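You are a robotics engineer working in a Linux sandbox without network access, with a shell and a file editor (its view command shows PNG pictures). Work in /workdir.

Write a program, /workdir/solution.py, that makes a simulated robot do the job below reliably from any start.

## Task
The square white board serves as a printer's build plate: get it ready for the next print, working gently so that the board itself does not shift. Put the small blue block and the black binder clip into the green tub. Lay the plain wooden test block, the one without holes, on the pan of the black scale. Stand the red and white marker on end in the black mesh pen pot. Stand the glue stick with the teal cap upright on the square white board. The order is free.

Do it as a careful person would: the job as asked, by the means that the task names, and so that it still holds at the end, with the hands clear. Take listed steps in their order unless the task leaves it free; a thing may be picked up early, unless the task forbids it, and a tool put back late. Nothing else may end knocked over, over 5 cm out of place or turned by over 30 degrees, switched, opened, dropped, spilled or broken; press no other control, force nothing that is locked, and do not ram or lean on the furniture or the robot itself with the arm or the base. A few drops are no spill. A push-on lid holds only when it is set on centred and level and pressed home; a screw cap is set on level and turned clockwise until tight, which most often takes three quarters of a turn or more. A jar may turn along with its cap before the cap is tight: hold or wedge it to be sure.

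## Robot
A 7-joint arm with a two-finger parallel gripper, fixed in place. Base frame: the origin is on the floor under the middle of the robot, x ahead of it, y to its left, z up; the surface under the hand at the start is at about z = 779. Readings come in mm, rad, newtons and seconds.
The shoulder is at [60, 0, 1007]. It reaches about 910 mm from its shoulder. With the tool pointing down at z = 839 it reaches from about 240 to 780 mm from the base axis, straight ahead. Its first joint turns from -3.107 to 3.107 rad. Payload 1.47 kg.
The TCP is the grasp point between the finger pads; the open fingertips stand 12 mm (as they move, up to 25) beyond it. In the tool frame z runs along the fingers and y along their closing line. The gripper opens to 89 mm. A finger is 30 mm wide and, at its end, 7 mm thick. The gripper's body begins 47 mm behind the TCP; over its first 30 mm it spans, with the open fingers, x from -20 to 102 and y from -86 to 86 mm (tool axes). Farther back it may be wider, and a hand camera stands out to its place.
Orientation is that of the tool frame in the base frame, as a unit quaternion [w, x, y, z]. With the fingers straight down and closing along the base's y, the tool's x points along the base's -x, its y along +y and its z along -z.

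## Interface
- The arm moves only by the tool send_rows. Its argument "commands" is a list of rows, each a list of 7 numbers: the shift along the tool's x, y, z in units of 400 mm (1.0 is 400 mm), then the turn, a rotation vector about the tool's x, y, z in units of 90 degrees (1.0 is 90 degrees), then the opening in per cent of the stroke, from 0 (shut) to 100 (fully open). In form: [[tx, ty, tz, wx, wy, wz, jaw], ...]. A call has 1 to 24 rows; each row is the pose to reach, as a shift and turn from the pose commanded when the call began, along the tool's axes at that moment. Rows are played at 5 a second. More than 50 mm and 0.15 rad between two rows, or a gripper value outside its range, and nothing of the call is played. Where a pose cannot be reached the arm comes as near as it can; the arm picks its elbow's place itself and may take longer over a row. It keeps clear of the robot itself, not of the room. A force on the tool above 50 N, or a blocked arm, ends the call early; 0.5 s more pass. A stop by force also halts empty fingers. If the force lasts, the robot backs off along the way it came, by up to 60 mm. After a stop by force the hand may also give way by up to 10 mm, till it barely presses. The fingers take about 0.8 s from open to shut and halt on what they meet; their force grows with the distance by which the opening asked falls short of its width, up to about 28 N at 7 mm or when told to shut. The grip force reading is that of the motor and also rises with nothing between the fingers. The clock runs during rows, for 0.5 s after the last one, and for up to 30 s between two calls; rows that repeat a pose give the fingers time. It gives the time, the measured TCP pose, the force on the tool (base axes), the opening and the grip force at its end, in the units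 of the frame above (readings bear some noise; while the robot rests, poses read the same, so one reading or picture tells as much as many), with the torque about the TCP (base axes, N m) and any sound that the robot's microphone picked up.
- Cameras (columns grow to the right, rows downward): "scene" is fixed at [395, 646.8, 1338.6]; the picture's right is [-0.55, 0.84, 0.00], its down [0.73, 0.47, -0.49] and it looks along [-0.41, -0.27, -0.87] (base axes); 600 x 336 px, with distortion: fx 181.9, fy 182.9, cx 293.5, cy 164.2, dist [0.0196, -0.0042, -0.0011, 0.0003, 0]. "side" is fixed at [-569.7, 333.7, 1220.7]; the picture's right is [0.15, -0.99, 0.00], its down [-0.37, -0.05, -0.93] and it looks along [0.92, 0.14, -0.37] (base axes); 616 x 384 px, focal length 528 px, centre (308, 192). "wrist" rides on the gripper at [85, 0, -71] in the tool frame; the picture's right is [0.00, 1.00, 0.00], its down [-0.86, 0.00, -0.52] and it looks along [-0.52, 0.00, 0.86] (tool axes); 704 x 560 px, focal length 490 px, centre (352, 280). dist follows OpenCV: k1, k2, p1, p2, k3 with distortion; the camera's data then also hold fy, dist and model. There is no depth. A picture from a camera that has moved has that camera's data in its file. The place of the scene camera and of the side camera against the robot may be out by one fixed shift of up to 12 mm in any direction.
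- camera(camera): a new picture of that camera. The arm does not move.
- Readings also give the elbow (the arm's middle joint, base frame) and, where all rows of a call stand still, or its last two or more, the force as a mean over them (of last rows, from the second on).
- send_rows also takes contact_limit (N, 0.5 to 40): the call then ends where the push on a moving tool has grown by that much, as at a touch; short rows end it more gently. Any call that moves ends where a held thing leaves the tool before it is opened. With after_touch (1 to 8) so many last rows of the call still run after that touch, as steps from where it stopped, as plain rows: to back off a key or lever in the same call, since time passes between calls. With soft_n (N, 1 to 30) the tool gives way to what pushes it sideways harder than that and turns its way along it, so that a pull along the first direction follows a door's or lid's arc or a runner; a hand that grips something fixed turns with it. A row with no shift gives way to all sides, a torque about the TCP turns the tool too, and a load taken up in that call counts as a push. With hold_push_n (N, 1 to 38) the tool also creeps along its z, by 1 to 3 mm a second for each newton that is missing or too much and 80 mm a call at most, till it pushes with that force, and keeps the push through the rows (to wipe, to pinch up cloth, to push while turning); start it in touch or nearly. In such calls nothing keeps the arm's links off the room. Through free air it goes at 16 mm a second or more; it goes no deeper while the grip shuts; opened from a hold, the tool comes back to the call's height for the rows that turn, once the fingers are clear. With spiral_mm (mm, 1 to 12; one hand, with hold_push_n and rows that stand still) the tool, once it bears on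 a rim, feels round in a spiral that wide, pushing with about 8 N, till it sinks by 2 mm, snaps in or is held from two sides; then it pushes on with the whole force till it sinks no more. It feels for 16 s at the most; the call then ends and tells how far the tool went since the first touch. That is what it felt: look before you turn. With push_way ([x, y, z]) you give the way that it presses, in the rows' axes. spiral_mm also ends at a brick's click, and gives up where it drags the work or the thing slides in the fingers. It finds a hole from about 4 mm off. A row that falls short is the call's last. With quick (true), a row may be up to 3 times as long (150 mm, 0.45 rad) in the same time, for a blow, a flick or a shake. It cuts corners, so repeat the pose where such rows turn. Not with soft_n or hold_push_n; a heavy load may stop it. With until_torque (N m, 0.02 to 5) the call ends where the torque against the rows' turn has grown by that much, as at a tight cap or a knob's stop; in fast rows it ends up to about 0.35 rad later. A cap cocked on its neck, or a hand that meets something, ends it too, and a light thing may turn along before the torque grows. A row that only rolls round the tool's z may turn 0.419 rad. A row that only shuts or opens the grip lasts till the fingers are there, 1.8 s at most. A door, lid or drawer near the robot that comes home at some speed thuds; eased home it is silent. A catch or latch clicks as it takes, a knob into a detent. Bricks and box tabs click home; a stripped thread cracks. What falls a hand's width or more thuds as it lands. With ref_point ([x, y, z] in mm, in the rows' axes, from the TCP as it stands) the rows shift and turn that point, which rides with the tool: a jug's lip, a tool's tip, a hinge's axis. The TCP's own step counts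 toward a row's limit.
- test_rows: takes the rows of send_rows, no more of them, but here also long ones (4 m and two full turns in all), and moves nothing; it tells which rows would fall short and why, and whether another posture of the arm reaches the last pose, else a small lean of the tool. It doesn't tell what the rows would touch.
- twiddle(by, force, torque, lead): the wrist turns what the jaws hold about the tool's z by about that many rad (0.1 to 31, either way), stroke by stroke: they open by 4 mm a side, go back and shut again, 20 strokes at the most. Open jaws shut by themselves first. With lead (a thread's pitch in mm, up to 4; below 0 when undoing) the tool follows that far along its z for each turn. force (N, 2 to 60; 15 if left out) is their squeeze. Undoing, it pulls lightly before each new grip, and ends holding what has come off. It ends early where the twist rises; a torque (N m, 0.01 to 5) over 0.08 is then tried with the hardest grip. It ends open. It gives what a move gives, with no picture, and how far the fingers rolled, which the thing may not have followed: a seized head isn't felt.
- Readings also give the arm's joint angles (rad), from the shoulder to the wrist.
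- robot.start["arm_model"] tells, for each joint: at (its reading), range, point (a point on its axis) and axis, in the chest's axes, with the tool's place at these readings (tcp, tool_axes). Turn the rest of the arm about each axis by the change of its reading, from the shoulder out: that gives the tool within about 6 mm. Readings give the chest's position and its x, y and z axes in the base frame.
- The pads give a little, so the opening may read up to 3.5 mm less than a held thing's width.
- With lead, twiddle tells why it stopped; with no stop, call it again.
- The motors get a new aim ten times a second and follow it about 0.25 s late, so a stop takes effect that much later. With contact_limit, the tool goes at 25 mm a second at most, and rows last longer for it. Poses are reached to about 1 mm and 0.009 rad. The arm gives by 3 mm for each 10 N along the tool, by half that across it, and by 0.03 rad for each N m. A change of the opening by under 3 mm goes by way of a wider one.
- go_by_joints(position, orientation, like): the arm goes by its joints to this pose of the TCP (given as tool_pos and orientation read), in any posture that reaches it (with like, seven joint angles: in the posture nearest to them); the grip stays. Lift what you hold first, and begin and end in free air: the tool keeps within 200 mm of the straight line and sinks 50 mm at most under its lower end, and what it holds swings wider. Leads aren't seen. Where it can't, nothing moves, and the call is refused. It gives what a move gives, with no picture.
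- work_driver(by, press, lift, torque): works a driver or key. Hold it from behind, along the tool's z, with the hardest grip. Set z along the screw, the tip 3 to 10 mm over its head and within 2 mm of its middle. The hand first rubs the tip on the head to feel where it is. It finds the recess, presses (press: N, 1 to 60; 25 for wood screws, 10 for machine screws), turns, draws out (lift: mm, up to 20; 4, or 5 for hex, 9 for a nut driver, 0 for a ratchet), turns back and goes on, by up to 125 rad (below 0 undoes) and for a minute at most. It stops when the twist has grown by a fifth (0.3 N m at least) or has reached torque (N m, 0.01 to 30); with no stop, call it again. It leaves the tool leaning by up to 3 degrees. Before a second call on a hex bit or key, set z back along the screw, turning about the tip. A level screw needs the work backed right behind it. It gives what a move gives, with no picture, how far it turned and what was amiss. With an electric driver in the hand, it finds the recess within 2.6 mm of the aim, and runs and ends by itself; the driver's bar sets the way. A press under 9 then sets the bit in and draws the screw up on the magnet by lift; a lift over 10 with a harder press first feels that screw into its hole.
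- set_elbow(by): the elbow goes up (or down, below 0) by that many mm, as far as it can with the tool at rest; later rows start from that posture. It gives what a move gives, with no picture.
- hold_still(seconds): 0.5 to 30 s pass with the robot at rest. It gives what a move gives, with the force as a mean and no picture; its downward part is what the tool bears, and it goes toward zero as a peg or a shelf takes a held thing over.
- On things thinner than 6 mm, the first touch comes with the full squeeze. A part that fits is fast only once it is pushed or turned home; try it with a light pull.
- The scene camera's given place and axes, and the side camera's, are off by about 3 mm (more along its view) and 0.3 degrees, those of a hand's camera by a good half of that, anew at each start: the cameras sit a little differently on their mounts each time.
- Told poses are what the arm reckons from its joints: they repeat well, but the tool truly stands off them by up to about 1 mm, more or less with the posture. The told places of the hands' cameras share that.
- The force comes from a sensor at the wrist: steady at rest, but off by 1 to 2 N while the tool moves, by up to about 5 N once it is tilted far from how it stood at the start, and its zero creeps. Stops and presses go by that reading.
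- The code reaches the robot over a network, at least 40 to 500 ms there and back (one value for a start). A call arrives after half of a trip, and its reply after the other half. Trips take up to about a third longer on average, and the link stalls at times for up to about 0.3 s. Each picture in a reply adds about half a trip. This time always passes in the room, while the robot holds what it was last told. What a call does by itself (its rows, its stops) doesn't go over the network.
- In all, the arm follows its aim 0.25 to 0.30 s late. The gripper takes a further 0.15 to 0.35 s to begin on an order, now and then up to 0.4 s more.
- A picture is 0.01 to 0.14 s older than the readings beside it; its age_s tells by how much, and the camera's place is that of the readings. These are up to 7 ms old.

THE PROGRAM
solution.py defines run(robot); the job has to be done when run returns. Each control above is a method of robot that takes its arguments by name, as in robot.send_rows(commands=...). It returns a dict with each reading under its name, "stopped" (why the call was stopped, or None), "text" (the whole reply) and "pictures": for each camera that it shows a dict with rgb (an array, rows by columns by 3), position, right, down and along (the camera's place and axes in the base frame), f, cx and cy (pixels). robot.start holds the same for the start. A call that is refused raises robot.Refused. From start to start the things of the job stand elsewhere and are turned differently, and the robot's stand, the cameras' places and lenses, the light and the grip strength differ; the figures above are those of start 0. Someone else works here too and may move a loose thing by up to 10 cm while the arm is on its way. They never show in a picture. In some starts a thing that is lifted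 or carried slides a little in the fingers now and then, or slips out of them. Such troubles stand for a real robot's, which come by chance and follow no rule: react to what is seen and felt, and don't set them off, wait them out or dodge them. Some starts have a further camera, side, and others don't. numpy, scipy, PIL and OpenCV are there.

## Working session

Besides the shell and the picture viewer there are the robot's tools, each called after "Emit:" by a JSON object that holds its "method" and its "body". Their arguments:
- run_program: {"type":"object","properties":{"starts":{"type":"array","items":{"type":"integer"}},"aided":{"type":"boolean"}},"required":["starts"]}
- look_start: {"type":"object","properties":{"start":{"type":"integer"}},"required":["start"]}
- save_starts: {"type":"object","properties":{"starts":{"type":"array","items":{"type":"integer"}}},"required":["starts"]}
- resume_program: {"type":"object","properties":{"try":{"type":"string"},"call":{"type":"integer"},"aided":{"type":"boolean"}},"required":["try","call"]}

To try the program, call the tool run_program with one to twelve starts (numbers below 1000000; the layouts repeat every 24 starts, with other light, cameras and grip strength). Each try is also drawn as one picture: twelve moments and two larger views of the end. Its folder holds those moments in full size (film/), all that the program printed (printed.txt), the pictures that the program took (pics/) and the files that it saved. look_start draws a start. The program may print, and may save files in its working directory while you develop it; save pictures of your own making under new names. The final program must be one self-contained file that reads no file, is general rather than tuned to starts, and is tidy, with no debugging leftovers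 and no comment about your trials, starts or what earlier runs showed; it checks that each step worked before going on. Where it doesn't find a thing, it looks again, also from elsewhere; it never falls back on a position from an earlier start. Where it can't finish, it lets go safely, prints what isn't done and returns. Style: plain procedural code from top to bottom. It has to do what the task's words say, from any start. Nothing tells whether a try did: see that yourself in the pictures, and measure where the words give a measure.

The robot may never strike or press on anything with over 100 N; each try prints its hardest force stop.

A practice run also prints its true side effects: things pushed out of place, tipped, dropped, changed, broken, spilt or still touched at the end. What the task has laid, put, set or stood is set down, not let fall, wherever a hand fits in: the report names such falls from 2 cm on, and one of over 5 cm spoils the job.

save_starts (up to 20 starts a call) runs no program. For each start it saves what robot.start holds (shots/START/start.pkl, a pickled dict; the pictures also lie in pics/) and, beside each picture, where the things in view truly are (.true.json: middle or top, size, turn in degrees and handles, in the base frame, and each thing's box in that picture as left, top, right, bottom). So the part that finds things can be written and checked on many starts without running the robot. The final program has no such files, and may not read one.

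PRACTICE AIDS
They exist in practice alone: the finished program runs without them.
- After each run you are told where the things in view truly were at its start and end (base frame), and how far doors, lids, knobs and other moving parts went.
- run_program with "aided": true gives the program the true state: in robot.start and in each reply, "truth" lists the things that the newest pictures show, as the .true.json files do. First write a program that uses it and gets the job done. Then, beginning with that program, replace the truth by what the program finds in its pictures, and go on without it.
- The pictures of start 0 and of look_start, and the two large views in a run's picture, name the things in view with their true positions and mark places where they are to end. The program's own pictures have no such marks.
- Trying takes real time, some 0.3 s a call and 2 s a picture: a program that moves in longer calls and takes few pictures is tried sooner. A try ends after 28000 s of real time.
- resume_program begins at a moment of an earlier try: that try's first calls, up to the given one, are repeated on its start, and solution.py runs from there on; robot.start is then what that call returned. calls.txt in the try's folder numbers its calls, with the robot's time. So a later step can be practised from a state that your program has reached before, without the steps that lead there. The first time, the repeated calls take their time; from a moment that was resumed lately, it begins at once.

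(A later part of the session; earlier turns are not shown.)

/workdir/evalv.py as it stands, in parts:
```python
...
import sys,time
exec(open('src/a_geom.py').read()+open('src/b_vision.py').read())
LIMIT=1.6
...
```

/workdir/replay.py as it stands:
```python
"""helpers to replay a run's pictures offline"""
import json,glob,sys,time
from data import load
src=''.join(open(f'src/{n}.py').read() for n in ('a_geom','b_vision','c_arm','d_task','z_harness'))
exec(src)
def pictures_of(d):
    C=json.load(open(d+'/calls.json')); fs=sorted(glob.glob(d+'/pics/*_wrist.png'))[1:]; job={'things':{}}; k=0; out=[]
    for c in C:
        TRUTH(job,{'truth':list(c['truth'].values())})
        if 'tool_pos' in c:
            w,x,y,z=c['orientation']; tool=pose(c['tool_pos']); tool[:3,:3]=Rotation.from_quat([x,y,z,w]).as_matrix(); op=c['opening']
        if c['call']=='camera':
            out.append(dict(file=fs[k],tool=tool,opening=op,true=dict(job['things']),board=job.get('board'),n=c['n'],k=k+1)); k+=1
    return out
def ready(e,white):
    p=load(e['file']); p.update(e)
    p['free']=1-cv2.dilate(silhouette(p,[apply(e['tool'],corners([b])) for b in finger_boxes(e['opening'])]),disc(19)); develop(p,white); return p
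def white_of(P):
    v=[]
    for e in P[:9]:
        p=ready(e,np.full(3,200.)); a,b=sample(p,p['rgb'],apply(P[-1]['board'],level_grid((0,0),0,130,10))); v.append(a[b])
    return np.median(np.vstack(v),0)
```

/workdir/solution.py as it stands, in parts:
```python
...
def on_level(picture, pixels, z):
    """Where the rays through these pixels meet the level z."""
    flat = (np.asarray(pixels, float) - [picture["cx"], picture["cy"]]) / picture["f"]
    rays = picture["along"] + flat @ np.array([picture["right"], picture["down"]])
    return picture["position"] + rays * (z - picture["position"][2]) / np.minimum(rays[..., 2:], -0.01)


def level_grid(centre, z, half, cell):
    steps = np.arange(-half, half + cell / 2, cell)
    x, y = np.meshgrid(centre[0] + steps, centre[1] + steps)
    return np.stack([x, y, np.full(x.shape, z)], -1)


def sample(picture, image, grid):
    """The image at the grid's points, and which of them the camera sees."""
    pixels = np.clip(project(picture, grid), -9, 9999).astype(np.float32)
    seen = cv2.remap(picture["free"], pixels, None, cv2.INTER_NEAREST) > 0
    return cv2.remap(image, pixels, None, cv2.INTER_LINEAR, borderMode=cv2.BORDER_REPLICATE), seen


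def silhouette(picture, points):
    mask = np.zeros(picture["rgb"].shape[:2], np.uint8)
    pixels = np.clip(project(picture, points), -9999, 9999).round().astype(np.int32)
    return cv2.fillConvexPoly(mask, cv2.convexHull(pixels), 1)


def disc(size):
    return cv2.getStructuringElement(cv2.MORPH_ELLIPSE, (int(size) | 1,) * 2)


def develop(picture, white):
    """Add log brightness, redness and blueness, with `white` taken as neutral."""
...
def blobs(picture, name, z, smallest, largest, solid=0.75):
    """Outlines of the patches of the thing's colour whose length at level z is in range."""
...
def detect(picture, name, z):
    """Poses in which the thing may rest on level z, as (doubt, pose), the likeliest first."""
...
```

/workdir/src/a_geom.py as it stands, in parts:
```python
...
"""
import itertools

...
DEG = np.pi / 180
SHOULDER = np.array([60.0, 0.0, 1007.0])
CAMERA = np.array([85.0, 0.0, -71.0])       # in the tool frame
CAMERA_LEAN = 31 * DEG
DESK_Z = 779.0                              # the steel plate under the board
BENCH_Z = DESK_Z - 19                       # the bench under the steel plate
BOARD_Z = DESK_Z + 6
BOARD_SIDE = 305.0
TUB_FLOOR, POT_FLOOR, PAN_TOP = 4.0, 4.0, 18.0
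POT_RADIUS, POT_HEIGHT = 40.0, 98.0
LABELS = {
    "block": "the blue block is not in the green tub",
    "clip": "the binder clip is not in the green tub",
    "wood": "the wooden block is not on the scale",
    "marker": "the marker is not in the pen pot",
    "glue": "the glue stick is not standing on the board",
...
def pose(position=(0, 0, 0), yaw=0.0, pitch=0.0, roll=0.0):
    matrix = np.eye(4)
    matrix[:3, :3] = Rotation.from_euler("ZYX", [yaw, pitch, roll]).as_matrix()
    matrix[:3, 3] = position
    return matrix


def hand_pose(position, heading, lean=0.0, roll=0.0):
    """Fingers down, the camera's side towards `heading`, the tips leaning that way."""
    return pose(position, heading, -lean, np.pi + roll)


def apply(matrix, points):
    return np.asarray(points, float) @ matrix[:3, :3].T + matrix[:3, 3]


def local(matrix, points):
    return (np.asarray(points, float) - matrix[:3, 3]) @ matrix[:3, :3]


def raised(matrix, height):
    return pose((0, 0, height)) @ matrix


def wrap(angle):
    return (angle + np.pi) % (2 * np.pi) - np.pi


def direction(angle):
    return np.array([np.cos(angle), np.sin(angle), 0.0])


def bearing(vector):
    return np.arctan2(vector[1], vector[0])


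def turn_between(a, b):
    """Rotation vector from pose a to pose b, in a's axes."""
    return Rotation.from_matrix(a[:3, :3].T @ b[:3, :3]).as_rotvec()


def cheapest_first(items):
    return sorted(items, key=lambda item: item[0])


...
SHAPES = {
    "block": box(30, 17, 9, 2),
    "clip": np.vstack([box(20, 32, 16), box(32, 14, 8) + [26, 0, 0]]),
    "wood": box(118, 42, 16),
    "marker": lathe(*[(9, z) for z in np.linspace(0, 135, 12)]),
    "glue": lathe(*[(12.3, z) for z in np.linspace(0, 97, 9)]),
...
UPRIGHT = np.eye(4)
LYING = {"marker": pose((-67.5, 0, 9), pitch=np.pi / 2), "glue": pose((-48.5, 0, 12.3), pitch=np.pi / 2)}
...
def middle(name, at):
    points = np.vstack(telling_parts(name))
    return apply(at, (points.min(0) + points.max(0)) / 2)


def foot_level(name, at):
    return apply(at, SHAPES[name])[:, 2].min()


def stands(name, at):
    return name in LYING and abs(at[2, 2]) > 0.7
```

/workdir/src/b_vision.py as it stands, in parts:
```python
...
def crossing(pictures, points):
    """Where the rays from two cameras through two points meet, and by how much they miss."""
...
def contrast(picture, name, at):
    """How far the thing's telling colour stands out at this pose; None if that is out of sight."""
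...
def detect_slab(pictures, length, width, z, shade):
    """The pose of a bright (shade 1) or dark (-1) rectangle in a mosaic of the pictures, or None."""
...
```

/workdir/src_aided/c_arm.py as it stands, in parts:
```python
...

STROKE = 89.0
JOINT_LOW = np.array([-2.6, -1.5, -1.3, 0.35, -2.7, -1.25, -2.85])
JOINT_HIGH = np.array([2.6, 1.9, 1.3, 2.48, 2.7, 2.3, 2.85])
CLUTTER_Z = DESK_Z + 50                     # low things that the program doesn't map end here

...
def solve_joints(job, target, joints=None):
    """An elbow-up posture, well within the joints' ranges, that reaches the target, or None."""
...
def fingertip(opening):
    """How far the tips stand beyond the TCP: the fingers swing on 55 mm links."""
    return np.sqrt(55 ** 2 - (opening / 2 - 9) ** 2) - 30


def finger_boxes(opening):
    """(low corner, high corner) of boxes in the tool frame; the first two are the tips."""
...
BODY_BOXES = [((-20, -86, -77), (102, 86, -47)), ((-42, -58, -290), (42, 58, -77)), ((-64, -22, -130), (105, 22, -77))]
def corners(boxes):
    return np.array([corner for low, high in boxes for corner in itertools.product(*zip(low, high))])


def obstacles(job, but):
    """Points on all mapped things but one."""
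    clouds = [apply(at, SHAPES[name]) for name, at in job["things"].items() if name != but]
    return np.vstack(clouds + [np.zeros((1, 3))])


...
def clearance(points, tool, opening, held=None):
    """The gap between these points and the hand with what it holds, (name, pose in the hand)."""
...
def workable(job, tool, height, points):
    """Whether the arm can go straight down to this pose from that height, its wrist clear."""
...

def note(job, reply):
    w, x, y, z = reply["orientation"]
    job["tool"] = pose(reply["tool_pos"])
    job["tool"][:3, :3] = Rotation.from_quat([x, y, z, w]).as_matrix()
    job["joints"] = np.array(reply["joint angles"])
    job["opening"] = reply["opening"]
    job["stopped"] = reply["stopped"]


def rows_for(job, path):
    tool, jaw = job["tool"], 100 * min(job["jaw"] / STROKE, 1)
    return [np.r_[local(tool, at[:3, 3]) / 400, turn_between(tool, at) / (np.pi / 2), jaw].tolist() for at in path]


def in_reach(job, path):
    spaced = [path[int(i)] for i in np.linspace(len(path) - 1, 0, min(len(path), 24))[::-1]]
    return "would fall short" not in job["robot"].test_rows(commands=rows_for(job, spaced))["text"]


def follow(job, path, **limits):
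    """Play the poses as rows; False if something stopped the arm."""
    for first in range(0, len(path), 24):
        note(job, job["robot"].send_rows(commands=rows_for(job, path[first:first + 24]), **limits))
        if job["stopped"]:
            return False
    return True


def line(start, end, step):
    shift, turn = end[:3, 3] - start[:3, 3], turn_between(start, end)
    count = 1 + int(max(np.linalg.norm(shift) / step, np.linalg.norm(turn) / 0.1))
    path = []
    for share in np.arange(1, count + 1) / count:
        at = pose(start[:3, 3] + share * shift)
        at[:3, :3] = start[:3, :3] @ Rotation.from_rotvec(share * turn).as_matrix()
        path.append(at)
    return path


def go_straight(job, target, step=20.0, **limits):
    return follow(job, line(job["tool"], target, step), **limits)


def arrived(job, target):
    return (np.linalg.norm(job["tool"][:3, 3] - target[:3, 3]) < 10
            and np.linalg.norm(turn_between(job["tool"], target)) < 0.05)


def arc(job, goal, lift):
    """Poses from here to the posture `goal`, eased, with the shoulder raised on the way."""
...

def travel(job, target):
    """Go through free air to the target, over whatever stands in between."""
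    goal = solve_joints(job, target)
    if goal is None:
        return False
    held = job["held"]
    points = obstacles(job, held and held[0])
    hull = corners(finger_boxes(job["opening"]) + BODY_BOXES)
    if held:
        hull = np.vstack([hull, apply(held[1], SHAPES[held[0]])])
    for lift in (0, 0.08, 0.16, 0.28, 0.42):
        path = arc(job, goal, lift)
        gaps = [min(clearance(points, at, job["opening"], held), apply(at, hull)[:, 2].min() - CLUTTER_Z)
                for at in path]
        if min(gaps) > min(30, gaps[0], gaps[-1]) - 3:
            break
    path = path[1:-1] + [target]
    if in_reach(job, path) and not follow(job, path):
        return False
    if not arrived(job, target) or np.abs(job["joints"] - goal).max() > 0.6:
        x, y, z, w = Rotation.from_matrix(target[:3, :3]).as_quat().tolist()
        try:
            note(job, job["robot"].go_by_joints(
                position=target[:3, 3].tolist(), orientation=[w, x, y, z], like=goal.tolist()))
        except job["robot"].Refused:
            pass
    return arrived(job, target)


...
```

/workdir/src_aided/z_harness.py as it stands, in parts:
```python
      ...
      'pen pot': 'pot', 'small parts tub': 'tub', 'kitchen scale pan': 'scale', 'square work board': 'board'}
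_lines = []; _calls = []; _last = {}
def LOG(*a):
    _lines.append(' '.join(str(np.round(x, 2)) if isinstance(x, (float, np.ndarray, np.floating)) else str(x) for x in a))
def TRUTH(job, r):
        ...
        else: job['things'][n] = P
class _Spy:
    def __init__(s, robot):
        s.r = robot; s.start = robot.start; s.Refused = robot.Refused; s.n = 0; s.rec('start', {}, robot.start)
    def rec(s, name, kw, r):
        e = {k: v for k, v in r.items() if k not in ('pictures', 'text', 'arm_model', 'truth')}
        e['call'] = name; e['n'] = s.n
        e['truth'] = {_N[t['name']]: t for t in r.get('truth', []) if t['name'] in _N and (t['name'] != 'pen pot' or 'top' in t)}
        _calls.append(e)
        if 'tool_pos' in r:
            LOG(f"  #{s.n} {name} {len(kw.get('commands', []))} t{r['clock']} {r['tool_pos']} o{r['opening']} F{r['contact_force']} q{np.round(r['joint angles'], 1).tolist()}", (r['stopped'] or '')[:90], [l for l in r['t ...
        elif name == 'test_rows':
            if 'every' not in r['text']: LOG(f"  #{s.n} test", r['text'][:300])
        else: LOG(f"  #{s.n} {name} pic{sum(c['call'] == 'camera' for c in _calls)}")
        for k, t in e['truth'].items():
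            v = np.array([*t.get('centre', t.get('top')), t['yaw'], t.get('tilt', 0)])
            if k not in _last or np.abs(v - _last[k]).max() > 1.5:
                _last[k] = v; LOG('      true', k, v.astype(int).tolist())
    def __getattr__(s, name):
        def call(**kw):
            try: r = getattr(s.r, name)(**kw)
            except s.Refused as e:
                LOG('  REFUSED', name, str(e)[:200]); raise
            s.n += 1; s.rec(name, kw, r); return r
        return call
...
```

View /workdir/v/a.jpg

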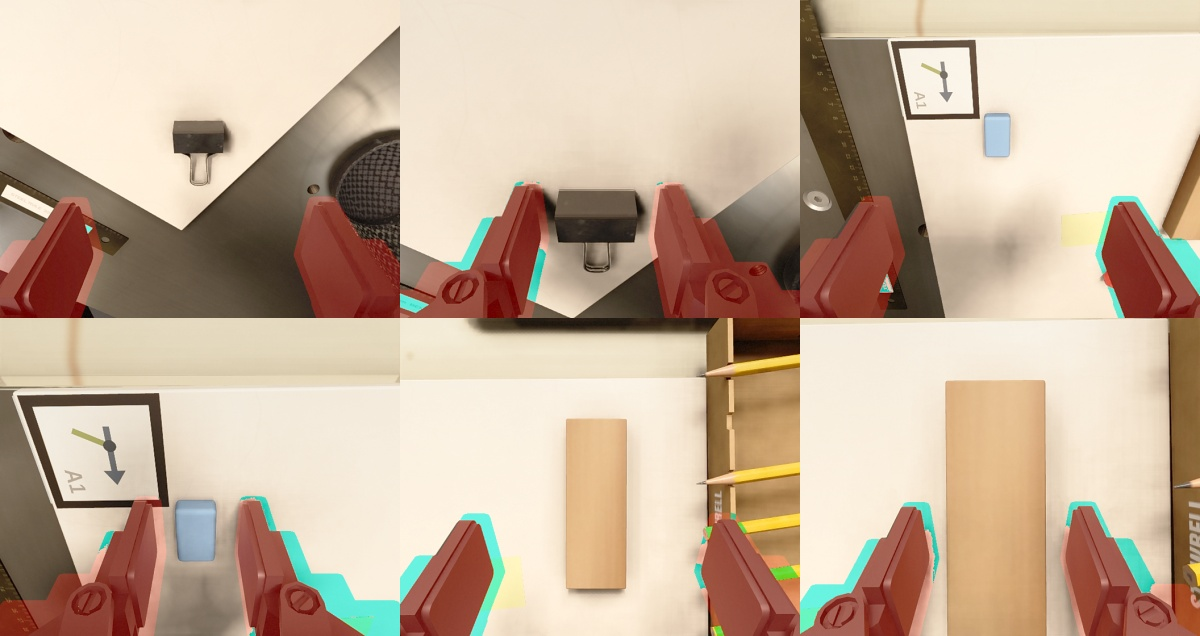

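```bash
cd /workdir && python - <<'E'
c=open('src/c_arm.py').read()
head=c[:c.index("def note(")]
head=head.replace('''def obstacles(job, but):
    """Points on all mapped things but one."""
    clouds = [apply(at, SHAPES[name]) for name, at in job["things"].items() if name != but]''','''def obstacles(job, *but):
    """Points on all mapped things but these."""
    clouds = [apply(at, SHAPES[name]) for name, at in job["things"].items() if name not in but]''')
tail='''def note(job, reply):
    """Take over the readings.  A thing that has slipped out is mapped below the hand."""
    w, x, y, z = reply["orientation"]
    job["tool"] = pose(reply["tool_pos"])
    job["tool"][:3, :3] = Rotation.from_quat([x, y, z, w]).as_matrix()
    job["joints"] = np.array(reply["joint angles"])
    job["opening"] = reply["opening"]
    job["stopped"] = reply["stopped"]
    if job["held"] and (job["opening"] < 4 or "left the tool" in (job["stopped"] or "")):
        name, hold = job["held"]
        at = job["tool"] @ hold
        job["things"][name] = raised(at, DESK_Z - foot_level(name, at))
        job["held"] = None
        LOG('SLIP', name)


def rows_for(job, path):
    tool, jaw = job["tool"], 100 * min(job["jaw"] / STROKE, 1)
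    return [np.r_[local(tool, at[:3, 3]) / 400, turn_between(tool, at) / (np.pi / 2), jaw].tolist() for at in path]


def follow(job, path, **limits):
    """Play the poses as rows; False if something stopped the arm."""
    for first in range(0, len(path), ROWS):
        note(job, job["robot"].send_rows(commands=rows_for(job, path[first:first + ROWS]), **limits))
        if job["stopped"]:
            return False
    return True


''' + c[c.index("def line("):c.index("def travel(")] + '''def clear_arc(job, goal):
    """The lowest arc to the posture `goal` that passes over whatever stands in between."""
    held = job["held"]
    points = obstacles(job, held and held[0])
    hull = corners(finger_boxes(job["opening"]) + BODY_BOXES)
    if held:
        hull = np.vstack([hull, apply(held[1], SHAPES[held[0]])])
    for lift in (0, 0.08, 0.16, 0.28, 0.42):
        path = arc(job, goal, lift)
        gaps = [min(clearance(points, at, job["opening"], held), apply(at, hull)[:, 2].min() - CLUTTER_Z)
                for at in path]
        if min(gaps) > min(30, gaps[0], gaps[-1]) - 3:
            break
    return path


def travel(job, target):
    """Go through free air to the target, by rows if they can take the arm there, else by joints."""
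    robot, goal = job["robot"], solve_joints(job, target)
    if goal is None:
        return False
    path = clear_arc(job, goal)[1:-1] + [target]
    for first in range(0, len(path), ROWS):
        leg = path[first:first + ROWS]
        if "would fall short" in robot.test_rows(commands=rows_for(job, leg))["text"]:
            break
        if not follow(job, leg):
            return False
    if not arrived(job, target) or np.abs(job["joints"] - goal).max() > 0.6:
        x, y, z, w = Rotation.from_matrix(target[:3, :3]).as_quat().tolist()
        with contextlib.suppress(robot.Refused):
            note(job, robot.go_by_joints(position=target[:3, 3].tolist(), orientation=[w, x, y, z], like=goal.tolist()))
    return arrived(job, target)


def set_jaw(job, opening):
    job["jaw"] = opening
    follow(job, [job["tool"]] * 2)


def touch_down(job, target, beyond):
    """Sink to the target and up to `beyond` past it; whether something was touched."""
    near = raised(target, 8)
    return not follow(job, line(job["tool"], near, 25) + line(near, raised(target, -beyond), 2), contact_limit=TOUCH)


def back_off(job, target):
    """Go straight back, also past a stop for a thing that slips out on the way."""
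    if not go_straight(job, target):
        go_straight(job, target)
'''
head=head.replace("STROKE = 89.0\n","STROKE = 89.0\nROWS = 24                                   # in one call\nTOUCH = 3.5                                 # newtons\n")
open('src/c_arm.py','w').write("\n"+head+tail)
a=open('src/a_geom.py').read().replace("import itertools","import contextlib\nimport itertools"); open('src/a_geom.py','w').write(a)
E
cat > src/d_task.py <<'E'


# ----------------------------------------------------------------- looking

LEVELS = {"block": BOARD_Z, "clip": BOARD_Z, "wood": BOARD_Z, "marker": BOARD_Z,
          "glue": DESK_Z, "pot": DESK_Z, "tub": BENCH_Z, "scale": BENCH_Z}
# Two sweeps over the arm's reach, as (distance, bearing in degrees) from the base.
SWEEPS = [
    [(700, angle) for angle in (90, 60, 30, 0, -30)] + [(430, angle) for angle in (-20, 15, 50, 85)],
    [(540, angle) for angle in range(125, -80, -25)] + [(800, angle) for angle in range(-45, 110, 30)],
]


def take_picture(job):
    picture = dict(job["robot"].camera(camera="wrist")["pictures"]["wrist"])
    for key in ("position", "right", "down", "along"):
        picture[key] = np.array(picture[key], float)
    fingers = silhouette(picture, [apply(job["tool"], corners([part])) for part in finger_boxes(job["opening"])])
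    picture["free"] = 1 - cv2.dilate(fingers, disc(19))
    develop(picture, job["white"])
    return picture


def view_pose(spot, height, lean=0, roll=0):
    """The camera this high over the spot and aimed at it, swung by `lean` and `roll` degrees."""
    outward = spot - SHOULDER
    lean += np.interp(np.hypot(*outward[:2]), [250, 500, 750, 900], [-35, 0, 0, 15])
    aimed = hand_pose(spot, bearing(outward), CAMERA_LEAN + lean * DEG, roll * DEG)
    along = np.array([-np.sin(CAMERA_LEAN), 0, np.cos(CAMERA_LEAN)])
    return aimed @ pose(height / (aimed[2, :3] @ along) * along - CAMERA)


def views(job, targets):
    """Pictures from those of these poses that the empty hand reaches, taken as they are asked for."""
    job["jaw"] = STROKE
    for target in targets:
        if travel(job, target):
            yield take_picture(job)


def close_views(job, spot, height=300):
    swings = (0, 0), (0, 25), (0, -25), (22, 0), (-22, 0), (15, 15), (15, -15)
    return itertools.islice(views(job, [view_pose(spot, height, *swing) for swing in swings]), 4)


def sweep(job, places, centre=(0, 0)):
    spots = [distance * direction(angle * DEG) + [centre[0], centre[1], DESK_Z] for distance, angle in places]
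    return list(views(job, [view_pose(spot, 510) for spot in spots]))


def on_board(job, point, margin=0):
    return np.abs(local(job["board"], point)[:2]).max() < BOARD_SIDE / 2 + margin


def plausible(job, name, picture, at):
    """Off the board, a dark patch or a piece of wood counts only if it wasn't there at first."""
    if name not in ("clip", "wood") or on_board(job, middle(name, at), 3):
        return True
    before = [value for value in (contrast(old, name, at) for old in job["survey"]) if value is not None]
    return (contrast(picture, name, at) or 0) > 0.1 + 2 * max(before + [0])


def sightings(job, name, pictures):
    """Rough poses of the thing in far pictures, the likeliest first."""
    if name == "scale":
        slab = detect_slab(pictures, *np.ptp(SHAPES[name], axis=0)[:2], BENCH_Z + PAN_TOP, -1)
        return [] if slab is None else [raised(slab, -PAN_TOP)]
    found = [(doubt, at) for picture in pictures for doubt, at in detect(picture, name, LEVELS[name])
             if plausible(job, name, picture, at)]
    distinct = []
    for _, at in cheapest_first(found):
        if all(np.linalg.norm(middle(name, at) - middle(name, other)) > 80 for other in distinct):
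            distinct.append(at)
    return distinct


def agreement(job, name, pictures, poses):
    """The pose on which two views agree and how far they differ, or None."""
    centres = [middle(name, at) for at in poses]
    centre, miss = crossing(pictures, centres)
    at = pose(centre - centres[0]) @ poses[0]
    level = foot_level(name, at)
    turn = np.linalg.norm(turn_between(*poses))
    if name == "pot" or all(stands(name, other) for other in poses):
        turn = 0
    elif name in ("block", "clip", "wood", "tub"):
        turn = min(turn, np.pi - turn)
    if miss > 6 or turn > 20 * DEG or not BENCH_Z - 20 < level < CLUTTER_Z:
        return None
    usual = BOARD_Z if on_board(job, centre) else LEVELS[name]
    if name not in HOMES or abs(level - usual) < 8:
        at = raised(poses[0], usual - foot_level(name, poses[0]))
    LOG('  agree', name, 'miss', miss, 'level', level, 'turn', turn / DEG) if 0 else None
    return miss / 6 + turn, at, level


def confirm(job, name, guess):
    """Look at the guess from close by, from one side after another, till two views agree."""
    spot, level, earlier = middle(name, guess), foot_level(name, guess), []
    for picture in close_views(job, spot, 400 if name == "scale" else 300):
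        found = [(doubt, at, picture) for doubt, at in detect(picture, name, level) if plausible(job, name, picture, at)]
        agreed = []
        for (doubt, at, view), (new_doubt, new_at, _) in itertools.product(earlier, found):
            pair = agreement(job, name, (view, picture), (at, new_at))
            if pair:
                agreed.append((doubt + new_doubt + pair[0] + np.linalg.norm(middle(name, at) - spot) / 300, pair[1], doubt, new_doubt, pair[0], pair[2]))
        if agreed:
            job["things"][name] = cheapest_first(agreed)[0][1]
            CHECK(name, job["things"][name], np.array(cheapest_first(agreed)[0][2:]), len(agreed))
            return True
        earlier += found
    LOG('NOT CONFIRMED', name, spot, len(earlier))
    return False


def find(job, name):
    """Map the thing afresh: where it was last seen, else round there, else anywhere in reach."""
    searches = [(places, (0, 0)) for places in SWEEPS[::-1]]
    last = job["things"].get(name)
    if last is not None:
        if confirm(job, name, last):
            return True
        searches.insert(0, ([(170, angle) for angle in range(0, 360, 90)], middle(name, last)))
    for places, centre in searches:
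        if any(confirm(job, name, guess) for guess in sightings(job, name, sweep(job, places, centre))[:3]):
            return True
    return False


def survey(job):
    """Find the board, take the camera's white from it and map all things roughly."""
    pictures = job["survey"] = []
    for places in SWEEPS:
        pictures += sweep(job, places)
        job["board"] = detect_slab(pictures, BOARD_SIDE, BOARD_SIDE, BOARD_Z, 1)
        if job["board"] is not None:
            break
    else:
        return False
    grid = apply(job["board"], level_grid((0, 0), 0, 130, 10))
    patches = [sample(picture, picture["rgb"], grid) for picture in pictures]
    job["white"] = np.median(np.vstack([colours[seen] for colours, seen in patches]), axis=0)
    LOG('white', job["white"])
    for picture in pictures:
        develop(picture, job["white"])
    for name in SHAPES:
        for at in sightings(job, name, pictures)[:1]:
            job["things"][name] = at
            CHECK(name, at, 'hint')
    return True


def find_bare_spots(job):
    """Note the spots near the board's middle that have nothing but white round them."""
    cell = 5.0
    grid = apply(job["board"], level_grid((0, 0), 0, 125, cell))
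    for picture in close_views(job, job["board"][:3, 3], 400):
        bare = True
        for channel, limit in (("light", 0.5), ("red", 0.15), ("blue", 0.15)):
            values, seen = sample(picture, picture[channel], grid)
            bare &= seen & (np.abs(values - np.median(values)) < limit)
        room = cv2.distanceTransform(np.pad(np.uint8(bare), 1), cv2.DIST_L2, 3)[1:-1, 1:-1] * cell
        spots = grid[::3, ::3][room[::3, ::3] > 32]
        job["spots"] = spots[np.argsort(np.linalg.norm(local(job["board"], spots), axis=1))][:12]
        if len(spots):
            return True
    return False


def shows_inside(job, name):
    """Whether two views show the thing's colour at one point in the tub, or high in the pot."""
    home = job["things"][HOMES[name]]
    level = home[2, 3] + (POT_HEIGHT if name == "marker" else TUB_FLOOR)
    earlier = []
    for picture in close_views(job, middle(HOMES[name], home)):
        found = [(picture, on_level(picture, (outline.min(0) + outline.max(0)) / 2, level))
                 for outline in blobs(picture, name, level, 12, 65, 0.5)]
        for old, new in itertools.product(earlier, found):
            point, miss = crossing(*zip(old, new))
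            x, y, z = local(home, point)
            if name == "marker":
                inside = np.hypot(x, y) < POT_RADIUS + 25 and POT_HEIGHT - 25 < z < POT_HEIGHT + 60
            else:
                inside = abs(x) < 52 and abs(y) < 37 and -25 < z < 55
            if inside and miss < 8:
                LOG('INSIDE', name, np.array([x, y, z, miss]))
                return True
        earlier += found
    return False


def is_home(job, name):
    """Look whether the thing is where it has to end."""
    if HOMES[name] in ("tub", "pot"):
        return find(job, HOMES[name]) and shows_inside(job, name)
    if not find(job, name):
        return False
    at = job["things"][name]
    if name == "glue":
        return stands(name, at) and on_board(job, at[:3, 3], -30)
    if not find(job, "scale"):
        return False
    return np.abs(local(job["things"]["scale"] @ PAN, apply(at, SHAPES[name]))[:, :2]).max() < 85


# ---------------------------------------------------------------- planning

HOMES = {"clip": "tub", "block": "tub", "wood": "scale", "marker": "pot", "glue": "board"}
WIDTHS = {"clip": 32.0, "block": 17.0, "wood": 42.0, "marker": 19.0, "glue": 25.0}
HOVER = 75.0
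PAN = pose((0, 18, PAN_TOP))


def low_grasp(spot, level, heading, lean, roll, width):
    """The pads' lowest part over the spot, their lowest corner just off the level."""
    tool = hand_pose((0, 0, 0), heading, lean, roll)
    pad = apply(tool, (-9 * np.sin(2 * lean), 0, fingertip(width) - 7))
    lowest = apply(tool, corners(finger_boxes(width)[:2]))[:, 2].min()
    tool[:3, 3] = [spot[0] - pad[0], spot[1] - pad[1], level + 1.5 - lowest]
    return tool


def grasps(name, at):
    """Ways to take the thing: (cost, the tool's pose, the thing's pose in the hand)."""
    level, width, ways = foot_level(name, at), WIDTHS[name], []
    outward = bearing(at[:3, 3] - SHOULDER)
    top = SHAPES[name][:, 2].max()
    if stands(name, at):
        for turn, lean in itertools.product(range(-150, 151, 15), (0, 10, 20, 30, 38, 46)):
            tool = hand_pose(apply(at, (0, 0, top - 26)), outward + turn * DEG, lean * DEG) @ pose((0, 0, -10))
            ways.append((lean + abs(turn) / 10, tool, np.linalg.inv(tool) @ at))
        return ways
    if name in LYING:
        yaw = bearing(at[:, 2])
        choices = [(0, (0, 0, top - 19), yaw, -15), (20, (0, 0, top - 19), yaw, -5)]
        if name == "marker":
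            choices += [(60, (0, 0, 19), yaw + np.pi, -15), (80, (0, 0, 19), yaw, 45)]
    else:
        yaw = bearing(at[:, 0])
        shift = 0.45 if name == "wood" else 0
        choices = [(abs(lean) + 3 * abs(wrap(yaw + flip - outward)), (-shift * lean * np.cos(flip), 0, 0), yaw + flip, lean)
                   for flip in (0, np.pi) for lean in (-10, 0, 10, 18, 25, 31, 37, 43)]
    for (cost, spot, heading, lean), roll in itertools.product(choices, (0, -5, 5, -10, 10)):
        spot = apply(at, spot)
        tool = low_grasp(spot, level, heading, lean * DEG, roll * DEG, width)
        square = low_grasp(spot, level, heading, lean * DEG, 0, width)
        ways.append((cost + 5 * abs(roll), tool, np.linalg.inv(square) @ at))
    return ways


def goals(job, name, hold):
    """Poses in which the thing, held like this, may be left at its home."""
    turns = np.arange(24) * 15 * DEG
    if name == "glue":
        return [pose(spot, yaw) for spot in job["spots"] for yaw in turns]
    home = job["things"][HOMES[name]]
    if name == "block":
        return [home @ pose((x, y, TUB_FLOOR), yaw) for x in (-27, -16, 16, 27) for y in (-10, 0, 10) for yaw in turns[::2]]
    if name == "clip":
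        return [home @ pose((x, 0, TUB_FLOOR), yaw) @ pose((-14, 0, 0)) for x in (-8, 8) for yaw in turns[6::12]]
    if name == "wood":
        return [home @ PAN @ pose(yaw=yaw) for yaw in turns]
    cap_up = local(hold, (0, 0, 0))[2] > 67
    end = UPRIGHT if cap_up else pose((0, 0, 135), roll=np.pi)
    return [home @ pose((0, 0, POT_FLOOR), yaw) @ end for yaw in turns]


def approach_height(name):
    return POT_HEIGHT + 27 if name == "marker" else HOVER


def blocked(job, tool):
    """How often the hand met something on its way down to about this pose."""
    return sum(np.linalg.norm(tool[:3, 3] - other[:3, 3]) < 25 and np.linalg.norm(turn_between(tool, other)) < 0.6
               for other in job["blocked"])


def plan_release(job, name, hold):
    """The best reachable pose of the tool for letting go at the thing's home, or None."""
    points, ways = obstacles(job, name, "scale"), []
    for goal in goals(job, name, hold):
        tool = goal @ np.linalg.inv(hold)
        gap = clearance(points, tool, WIDTHS[name] + 10, (name, hold))
        twist = wrap(bearing(tool[:, 1]) + np.pi / 2 - bearing(tool[:3, 3] - SHOULDER))
        if gap > 0:
            ways.append((abs(twist) - min(gap, 12) + 10 * blocked(job, tool), tool))
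    for _, tool in cheapest_first(ways):
        if workable(job, tool, approach_height(name), points):
            return tool
    return None


def plan_move(job, name):
    """The best grasp with room and a way to let go at the home: (grasp, hold, release), or None."""
    points, ways = obstacles(job, name, "scale"), []
    for cost, tool, hold in grasps(name, job["things"][name]):
        gap = clearance(points, tool, WIDTHS[name] + 20)
        ways.append((cost + 15 * max(0, 8 - gap) + 100 * blocked(job, tool), tool, hold))
    for cost, tool, hold in cheapest_first(ways):
        release = plan_release(job, name, hold) if workable(job, tool, HOVER, points) else None
        if release is not None:
            LOG(name, 'cost', cost)
            return tool, hold, release
    LOG('NO PLAN', name)
    return None


# ----------------------------------------------------------------- the job

def still_there(job, name):
    value = contrast(take_picture(job), name, job["things"][name])
    LOG('still' if value is None or value > 0.08 else 'GONE', name, value)
    return value is None or value > 0.08


def reach_down(job, name, tool):
    """Bring the open fingers round the thing; for a low one, feel for what it lies on."""
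    if stands(name, job["things"][name]):
        free = not touch_down(job, tool, 0)
    else:
        touch_down(job, tool, 28)
        LOG('touch', job["tool"][2, 3] - tool[2, 3])
        free = job["tool"][2, 3] - tool[2, 3] < 7
        go_straight(job, raised(job["tool"], 1.5 + fingertip(WIDTHS[name]) - fingertip(job["jaw"])))
    if not free:
        job["blocked"].append(tool)
        LOG('BLOCKED', name)
    return free


def pick_up(job, name, tool, hold, watchful):
    """Take the thing and lift it; whether it is in the hand."""
    above, width = raised(tool, HOVER), WIDTHS[name]
    job["jaw"] = width + 20
    if not travel(job, above) or watchful and not still_there(job, name):
        return False
    if reach_down(job, name, tool) and (not watchful or still_there(job, name)):
        set_jaw(job, 0)
        if 0.35 * width < job["opening"] < width + 8:
            job["held"] = name, hold
        else:
            LOG('BAD WIDTH', name, job["opening"])
            set_jaw(job, width + 20)
    back_off(job, above)
    return bool(job["held"])


def let_go(job):
    name, hold = job["held"]
    job["things"][name], job["held"] = job["tool"] @ hold, None
    set_jaw(job, job["opening"] + 12)


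def set_down(job, name, tool):
    """Carry the held thing to this pose of the tool, and let go if it comes to rest there."""
    above = raised(tool, approach_height(name))
    if not travel(job, above) or not job["held"]:
        return
    touched = touch_down(job, tool, 15)
    LOG('set down', name, job["tool"][2, 3] - tool[2, 3])
    if job["held"] and touched and job["tool"][2, 3] - tool[2, 3] < 25:
        let_go(job)
    elif job["held"]:
        job["blocked"].append(tool)
        LOG('BLOCKED', name)
    back_off(job, above)


def put_back(job, tool):
    """Free the hand: set the held thing down at this pose, or else below where it is."""
    travel(job, raised(tool, HOVER))
    if job["held"]:
        above, (name, hold) = job["tool"], job["held"]
        touch_down(job, raised(above, BOARD_Z - foot_level(name, above @ hold)), 30)
        if job["held"]:
            let_go(job)
        back_off(job, above)


def bring_home(job, name):
    """Move the thing to its home, starting over when it is moved, missed or slips; whether it is there."""
    last = None
    for _ in range(6):
        LOG('=====', name)
        home_found = find_bare_spots(job) if name == "glue" else find(job, HOMES[name])
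        plan = home_found and find(job, name) and plan_move(job, name)
        if not plan:
            return False
        grasp, hold, release = plan
        # A thing that seemed gone but is found unmoved doesn't show well in the hand's shadow.
        spot = middle(name, job["things"][name])
        watchful, last = last is None or np.linalg.norm(spot - last) > 6, spot
        if pick_up(job, name, grasp, hold, watchful):
            last = None
            set_down(job, name, release)
            if job["held"]:
                put_back(job, grasp)
            elif is_home(job, name):
                return True
    return False


def run(robot):
    job = {"robot": robot, "arm": {key: np.array(value) for key, value in robot.start["arm_model"].items()},
           "chest": np.array(robot.start["chest position"]), "white": np.full(3, 200.0),
           "things": {}, "blocked": [], "held": None, "jaw": STROKE}
    note(job, robot.start)
    undone = list(HOMES)
    try:
        if survey(job):
            for _ in range(3):
                for name in list(undone):
                    if bring_home(job, name):
                        undone.remove(name)
                LOG('===== final check')
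                undone = [name for name in reversed(HOMES) if not is_home(job, name)][::-1]
                if not undone:
                    break
    except robot.Refused as refusal:
        print("The robot refused a move:", refusal)
        if job["held"]:
            with contextlib.suppress(robot.Refused):
                put_back(job, job["tool"])
    for name in undone:
        print("Not done:", LABELS[name])
E
python - <<'E'
h=open('/workdir/src/z_harness.py').read()
h=h.replace("_lines = []; _calls = []; _last = {}","_lines = []; _calls = []; _last = {}; _T = {'things': {}}")
h=h.replace("class _Spy:",'''def CHECK(name, at, *more):
    t = _T['things'].get(name); e = ''
    if t is not None:
        c = lambda P: apply(P, (SHAPES[name].min(0) + SHAPES[name].max(0)) / 2)
        ax = 2 if name in LYING and not stands(name, at) else 0
        a = wrap(bearing(at[:, ax]) - bearing(t[:, ax]))
        a = 0 if name == 'pot' or stands(name, at) else wrap(2 * a) / 2 if name in ('block', 'wood', 'tub') else a
        d = c(at) - c(t); e = f"{'BIGERR' if np.linalg.norm(d) > (15 if more[0] is 'hint' else 6) or abs(a) > .15 and more[0] is not 'hint' else 'err'} {d.round(1).tolist()} {a / DEG:.0f}"
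    LOG('found', name, middle(name, at).round(), e, *more)
class _Spy:'''.replace("more[0] is 'hint'","isinstance(more[0], str)").replace("more[0] is not 'hint'","not isinstance(more[0], str)"))
h=h.replace("        _calls.append(e)\n","        _calls.append(e); TRUTH(_T, {'truth': list(e['truth'].values())})\n")
open('/workdir/src/z_harness.py','w').write(h)
E
cat > build.sh <<'E'
cd /workdir && cat src/{a_geom,b_vision,c_arm,d_task,z_harness}.py $@ > solution.py && python -c "exec(open('solution.py').read())"
E
bash build.sh
```

```text
(no output)
```

Emit:
{"method": "run_program", "body": {"starts": [0,111,113,115], "aided": true}}

```text
start 0: the program ran to its end; ended at 395 s after 290 calls; force stops 0; side effects: none; picture: runs/007_start0/film.png
truly, at the start (base frame, mm): small block eraser middle [198.0, 537.0, 789.0], turned -45.0 degrees; small parts tub middle [15.0, 655.0, 787.0], turned -110.0 degrees; binder clip middle [341.0, 411.0, 793.0], turned -52.0 degrees; wooden stop block middle [332.0, 629.0, 793.0], turned -45.0 degrees; kitchen scale pan top [182.0, 805.0, 778.0], turned -45.0 degrees; marker pen middle [401.0, 532.0, 794.0], turned 36.0 degrees; pen pot top [413.0, 306.0, 783.0], turned 168.0 degrees; glue stick middle [617.0, 485.0, 827.0], turned 158.0 degrees; square work board middle [327.0, 538.0, 782.0], turned -44.0 degrees; steel ruler middle [158.0, 412.0, 780.0], turned -44.0 degrees; sticky note middle [319.0, 529.0, 785.0], turned -39.0 degrees; kitchen scale tare button middle [148.0, 692.0, 779.0], slid to -0.0 (shut 0.0, open 2.0); pen pot middle [413.0, 306.0, 828.0], turned 168.0 degrees; kitchen scale middle [169.0, 792.0, 769.0], turned -45.0 degrees
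truly, at the end (base frame, mm): small block eraser middle [22.0, 677.0, 768.0], turned -81.0 degrees; small parts tub middle [15.0, 655.0, 787.0], turned -110.0 degrees; binder clip middle [4.0, 645.0, 772.0], turned 71.0 degrees; wooden stop block middle [180.0, 801.0, 786.0], turned -105.0 degrees; kitchen scale pan top [182.0, 805.0, 778.0], turned -45.0 degrees; marker pen middle [407.0, 305.0, 850.0], turned -12.0 degrees; pen pot top [413.0, 306.0, 783.0], turned 168.0 degrees; glue stick middle [365.0, 576.0, 833.0], turned 180.0 degrees; square work board middle [327.0, 538.0, 782.0], turned -44.0 degrees; kitchen scale tare button middle [148.0, 692.0, 779.0], slid to -0.0 (shut 0.0, open 2.0); kitchen scale middle [169.0, 792.0, 769.0], turned -45.0 degrees; steel ruler middle [158.0, 412.0, 780.0], turned -44.0 degrees; small barrel plug middle [-122.0, 708.0, 781.0], turned 39.0 degrees; sticky note middle [319.0, 529.0, 785.0], turned -39.0 degrees; electric pencil sharpener middle [-154.0, 752.0, 840.0], turned -51.0 degrees; shavings bin middle [-173.0, 752.0, 859.0], turned -51.0 degrees
truly, parts that move: kitchen scale tare button slides from 0 (shut) to 2 (open) mm: -0 at the start, -0 to -0 on the way, -0 at the end; bin handle turns from 0 (shut) to 150 (open) degrees: -0 at the start, -0 to -0 on the way, -0 at the end

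start 111: the program ran to its end; ended at 1421 s after 1166 calls; force stops 0; side effects: none; picture: runs/007_start111/film.png
truly, at the start (base frame, mm): small block eraser middle [520.0, 240.0, 789.0], turned -90.0 degrees; small parts tub middle [358.0, 466.0, 787.0], turned -14.0 degrees; binder clip middle [490.0, 116.0, 793.0], turned 9.0 degrees; wooden stop block middle [680.0, 210.0, 793.0], turned -90.0 degrees; kitchen scale pan top [698.0, 440.0, 778.0], turned -90.0 degrees; marker pen middle [533.0, 28.0, 794.0], turned -150.0 degrees; pen pot top [370.0, -128.0, 783.0], turned -89.0 degrees; glue stick middle [721.0, -92.0, 827.0], turned 171.0 degrees; square work board middle [612.0, 149.0, 782.0], turned -89.0 degrees; pen pot middle [370.0, -128.0, 828.0], turned -89.0 degrees; thick cable connector middle [584.0, -224.0, 788.0], turned 27.0 degrees; thin lead connector middle [601.0, -321.0, 784.0], turned 30.0 degrees; thick black cable middle [383.0, -231.0, 753.0]
truly, at the end (base frame, mm): small block eraser middle [373.0, 464.0, 768.0], turned 167.0 degrees; small parts tub middle [355.0, 467.0, 787.0], turned -13.0 degrees; binder clip middle [343.0, 472.0, 772.0], turned 168.0 degrees; wooden stop block middle [693.0, 441.0, 786.0], turned -151.0 degrees; kitchen scale pan top [698.0, 440.0, 778.0], turned -90.0 degrees; marker pen middle [368.0, -123.0, 850.0], turned 47.0 degrees; pen pot top [370.0, -128.0, 783.0], turned -89.0 degrees; glue stick middle [667.0, 182.0, 833.0], turned -163.0 degrees; square work board middle [612.0, 149.0, 782.0], turned -89.0 degrees; small barrel plug middle [414.0, 587.0, 781.0], turned -6.0 degrees; kitchen scale tare button middle [594.0, 385.0, 779.0], slid to -0.0 (shut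 0.0, open 2.0); electric pencil sharpener middle [423.0, 641.0, 840.0], turned -96.0 degrees; shavings bin middle [410.0, 653.0, 859.0], turned -96.0 degrees; steel ruler middle [403.0, 179.0, 780.0], turned -90.0 degrees; kitchen scale middle [680.0, 440.0, 769.0], turned -90.0 degrees; extension cord middle [484.0, 631.0, 710.0]
truly, parts that move: kitchen scale tare button slides from 0 (shut) to 2 (open) mm: -0 at the start, -0 to -0 on the way, -0 at the end; bin handle turns from 0 (shut) to 150 (open) degrees: -0 at the start, -0 to -0 on the way, -0 at the end; sharpener rotor turns from 0 (shut) to 360 (open) degrees: -0 at the start, -0 to -0 on the way, -0 at the end
Not done: the glue stick is not standing on the board

start 113: the program ran to its end; ended at 632 s after 519 calls; force stops 0; side effects: none; picture: runs/007_start113/film.png
truly, at the start (base frame, mm): small block eraser middle [268.0, 538.0, 789.0], turned -45.0 degrees; small parts tub middle [6.0, 590.0, 787.0], turned 97.0 degrees; binder clip middle [343.0, 572.0, 793.0], turned 170.0 degrees; wooden stop block middle [403.0, 629.0, 793.0], turned -45.0 degrees; kitchen scale pan top [253.0, 805.0, 778.0], turned -45.0 degrees; marker pen middle [416.0, 425.0, 794.0], turned 11.0 degrees; pen pot top [484.0, 194.0, 783.0], turned 50.0 degrees; glue stick middle [665.0, 470.0, 827.0], turned -29.0 degrees; square work board middle [398.0, 538.0, 782.0], turned -44.0 degrees; steel ruler middle [229.0, 412.0, 780.0], turned -44.0 degrees; sticky note middle [390.0, 529.0, 785.0], turned -39.0 degrees; pen pot middle [484.0, 194.0, 828.0], turned 50.0 degrees
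truly, at the end (base frame, mm): small block eraser middle [2.0, 616.0, 768.0], turned -83.0 degrees; small parts tub middle [6.0, 591.0, 787.0], turned 97.0 degrees; binder clip middle [345.0, 603.0, 793.0], turned 171.0 degrees; wooden stop block middle [254.0, 805.0, 786.0], turned -105.0 degrees; kitchen scale pan top [253.0, 805.0, 778.0], turned -45.0 degrees; marker pen middle [482.0, 195.0, 850.0], turned -27.0 degrees; pen pot top [484.0, 194.0, 783.0], turned 50.0 degrees; glue stick middle [396.0, 596.0, 833.0], turned -7.0 degrees; square work board middle [398.0, 538.0, 782.0], turned -44.0 degrees; steel ruler middle [229.0, 412.0, 780.0], turned -44.0 degrees; small barrel plug middle [-52.0, 708.0, 781.0], turned 39.0 degrees; electric pencil sharpener middle [-84.0, 752.0, 840.0], turned -51.0 degrees; shavings bin middle [-102.0, 752.0, 859.0], turned -51.0 degrees; kitchen scale tare button middle [218.0, 692.0, 779.0], slid to -0.0 (shut 0.0, open 2.0); extension cord middle [-34.0, 788.0, 710.0]; sticky note middle [390.0, 529.0, 785.0], turned -39.0 degrees
truly, parts that move: kitchen scale tare button slides from 0 (shut) to 2 (open) mm: -0 at the start, -0 to -0 on the way, -0 at the end
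Not done: the binder clip is not in the green tub

start 115: the program ran to its end; ended at 1487 s after 1206 calls; force stops 0; side effects: none; picture: runs/007_start115/film.png
truly, at the start (base frame, mm): small block eraser middle [520.0, 240.0, 789.0], turned -90.0 degrees; small parts tub middle [369.0, 440.0, 787.0], turned 88.0 degrees; binder clip middle [512.0, 22.0, 793.0], turned 123.0 degrees; wooden stop block middle [680.0, 210.0, 793.0], turned -90.0 degrees; kitchen scale pan top [698.0, 440.0, 778.0], turned -90.0 degrees; marker pen middle [641.0, 51.0, 794.0], turned -95.0 degrees; pen pot top [529.0, -114.0, 783.0], turned 96.0 degrees; glue stick middle [622.0, -177.0, 827.0], turned -174.0 degrees; square work board middle [612.0, 149.0, 782.0], turned -89.0 degrees; pen pot middle [529.0, -114.0, 828.0], turned 96.0 degrees; steel ruler middle [403.0, 179.0, 780.0], turned -90.0 degrees; sticky note middle [600.0, 148.0, 785.0], turned -84.0 degrees; thick black cable middle [383.0, -231.0, 753.0]; thick cable connector middle [584.0, -224.0, 788.0], turned 27.0 degrees
truly, at the end (base frame, mm): small block eraser middle [372.0, 466.0, 768.0], turned -92.0 degrees; small parts tub middle [369.0, 440.0, 787.0], turned 88.0 degrees; binder clip middle [371.0, 433.0, 772.0], turned 88.0 degrees; wooden stop block middle [702.0, 438.0, 786.0], turned -150.0 degrees; kitchen scale pan top [698.0, 440.0, 778.0], turned -90.0 degrees; marker pen middle [528.0, -113.0, 850.0], turned 41.0 degrees; pen pot top [529.0, -114.0, 783.0], turned 96.0 degrees; glue stick middle [665.0, 156.0, 833.0], turned -139.0 degrees; square work board middle [612.0, 149.0, 782.0], turned -89.0 degrees; kitchen scale tare button middle [594.0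, 385.0, 779.0], slid to -0.0 (shut 0.0, open 2.0); steel ruler middle [403.0, 179.0, 780.0], turned -90.0 degrees; small barrel plug middle [414.0, 587.0, 781.0], turned -6.0 degrees; electric pencil sharpener middle [423.0, 641.0, 840.0], turned -96.0 degrees; shavings bin middle [410.0, 653.0, 859.0], turned -96.0 degrees; kitchen scale middle [680.0, 440.0, 769.0], turned -90.0 degrees; sticky note middle [600.0, 148.0, 785.0], turned -84.0 degrees
truly, parts that move: kitchen scale tare button slides from 0 (shut) to 2 (open) mm: -0 at the start, -0 to -0 on the way, -0 at the end; bin handle turns from 0 (shut) to 150 (open) degrees: -0 at the start, -0 to -0 on the way, -0 at the end; sharpener rotor turns from 0 (shut) to 360 (open) degrees: -0 at the start, -0 to -0 on the way, -0 at the end
Not done: the glue stick is not standing on the board
```

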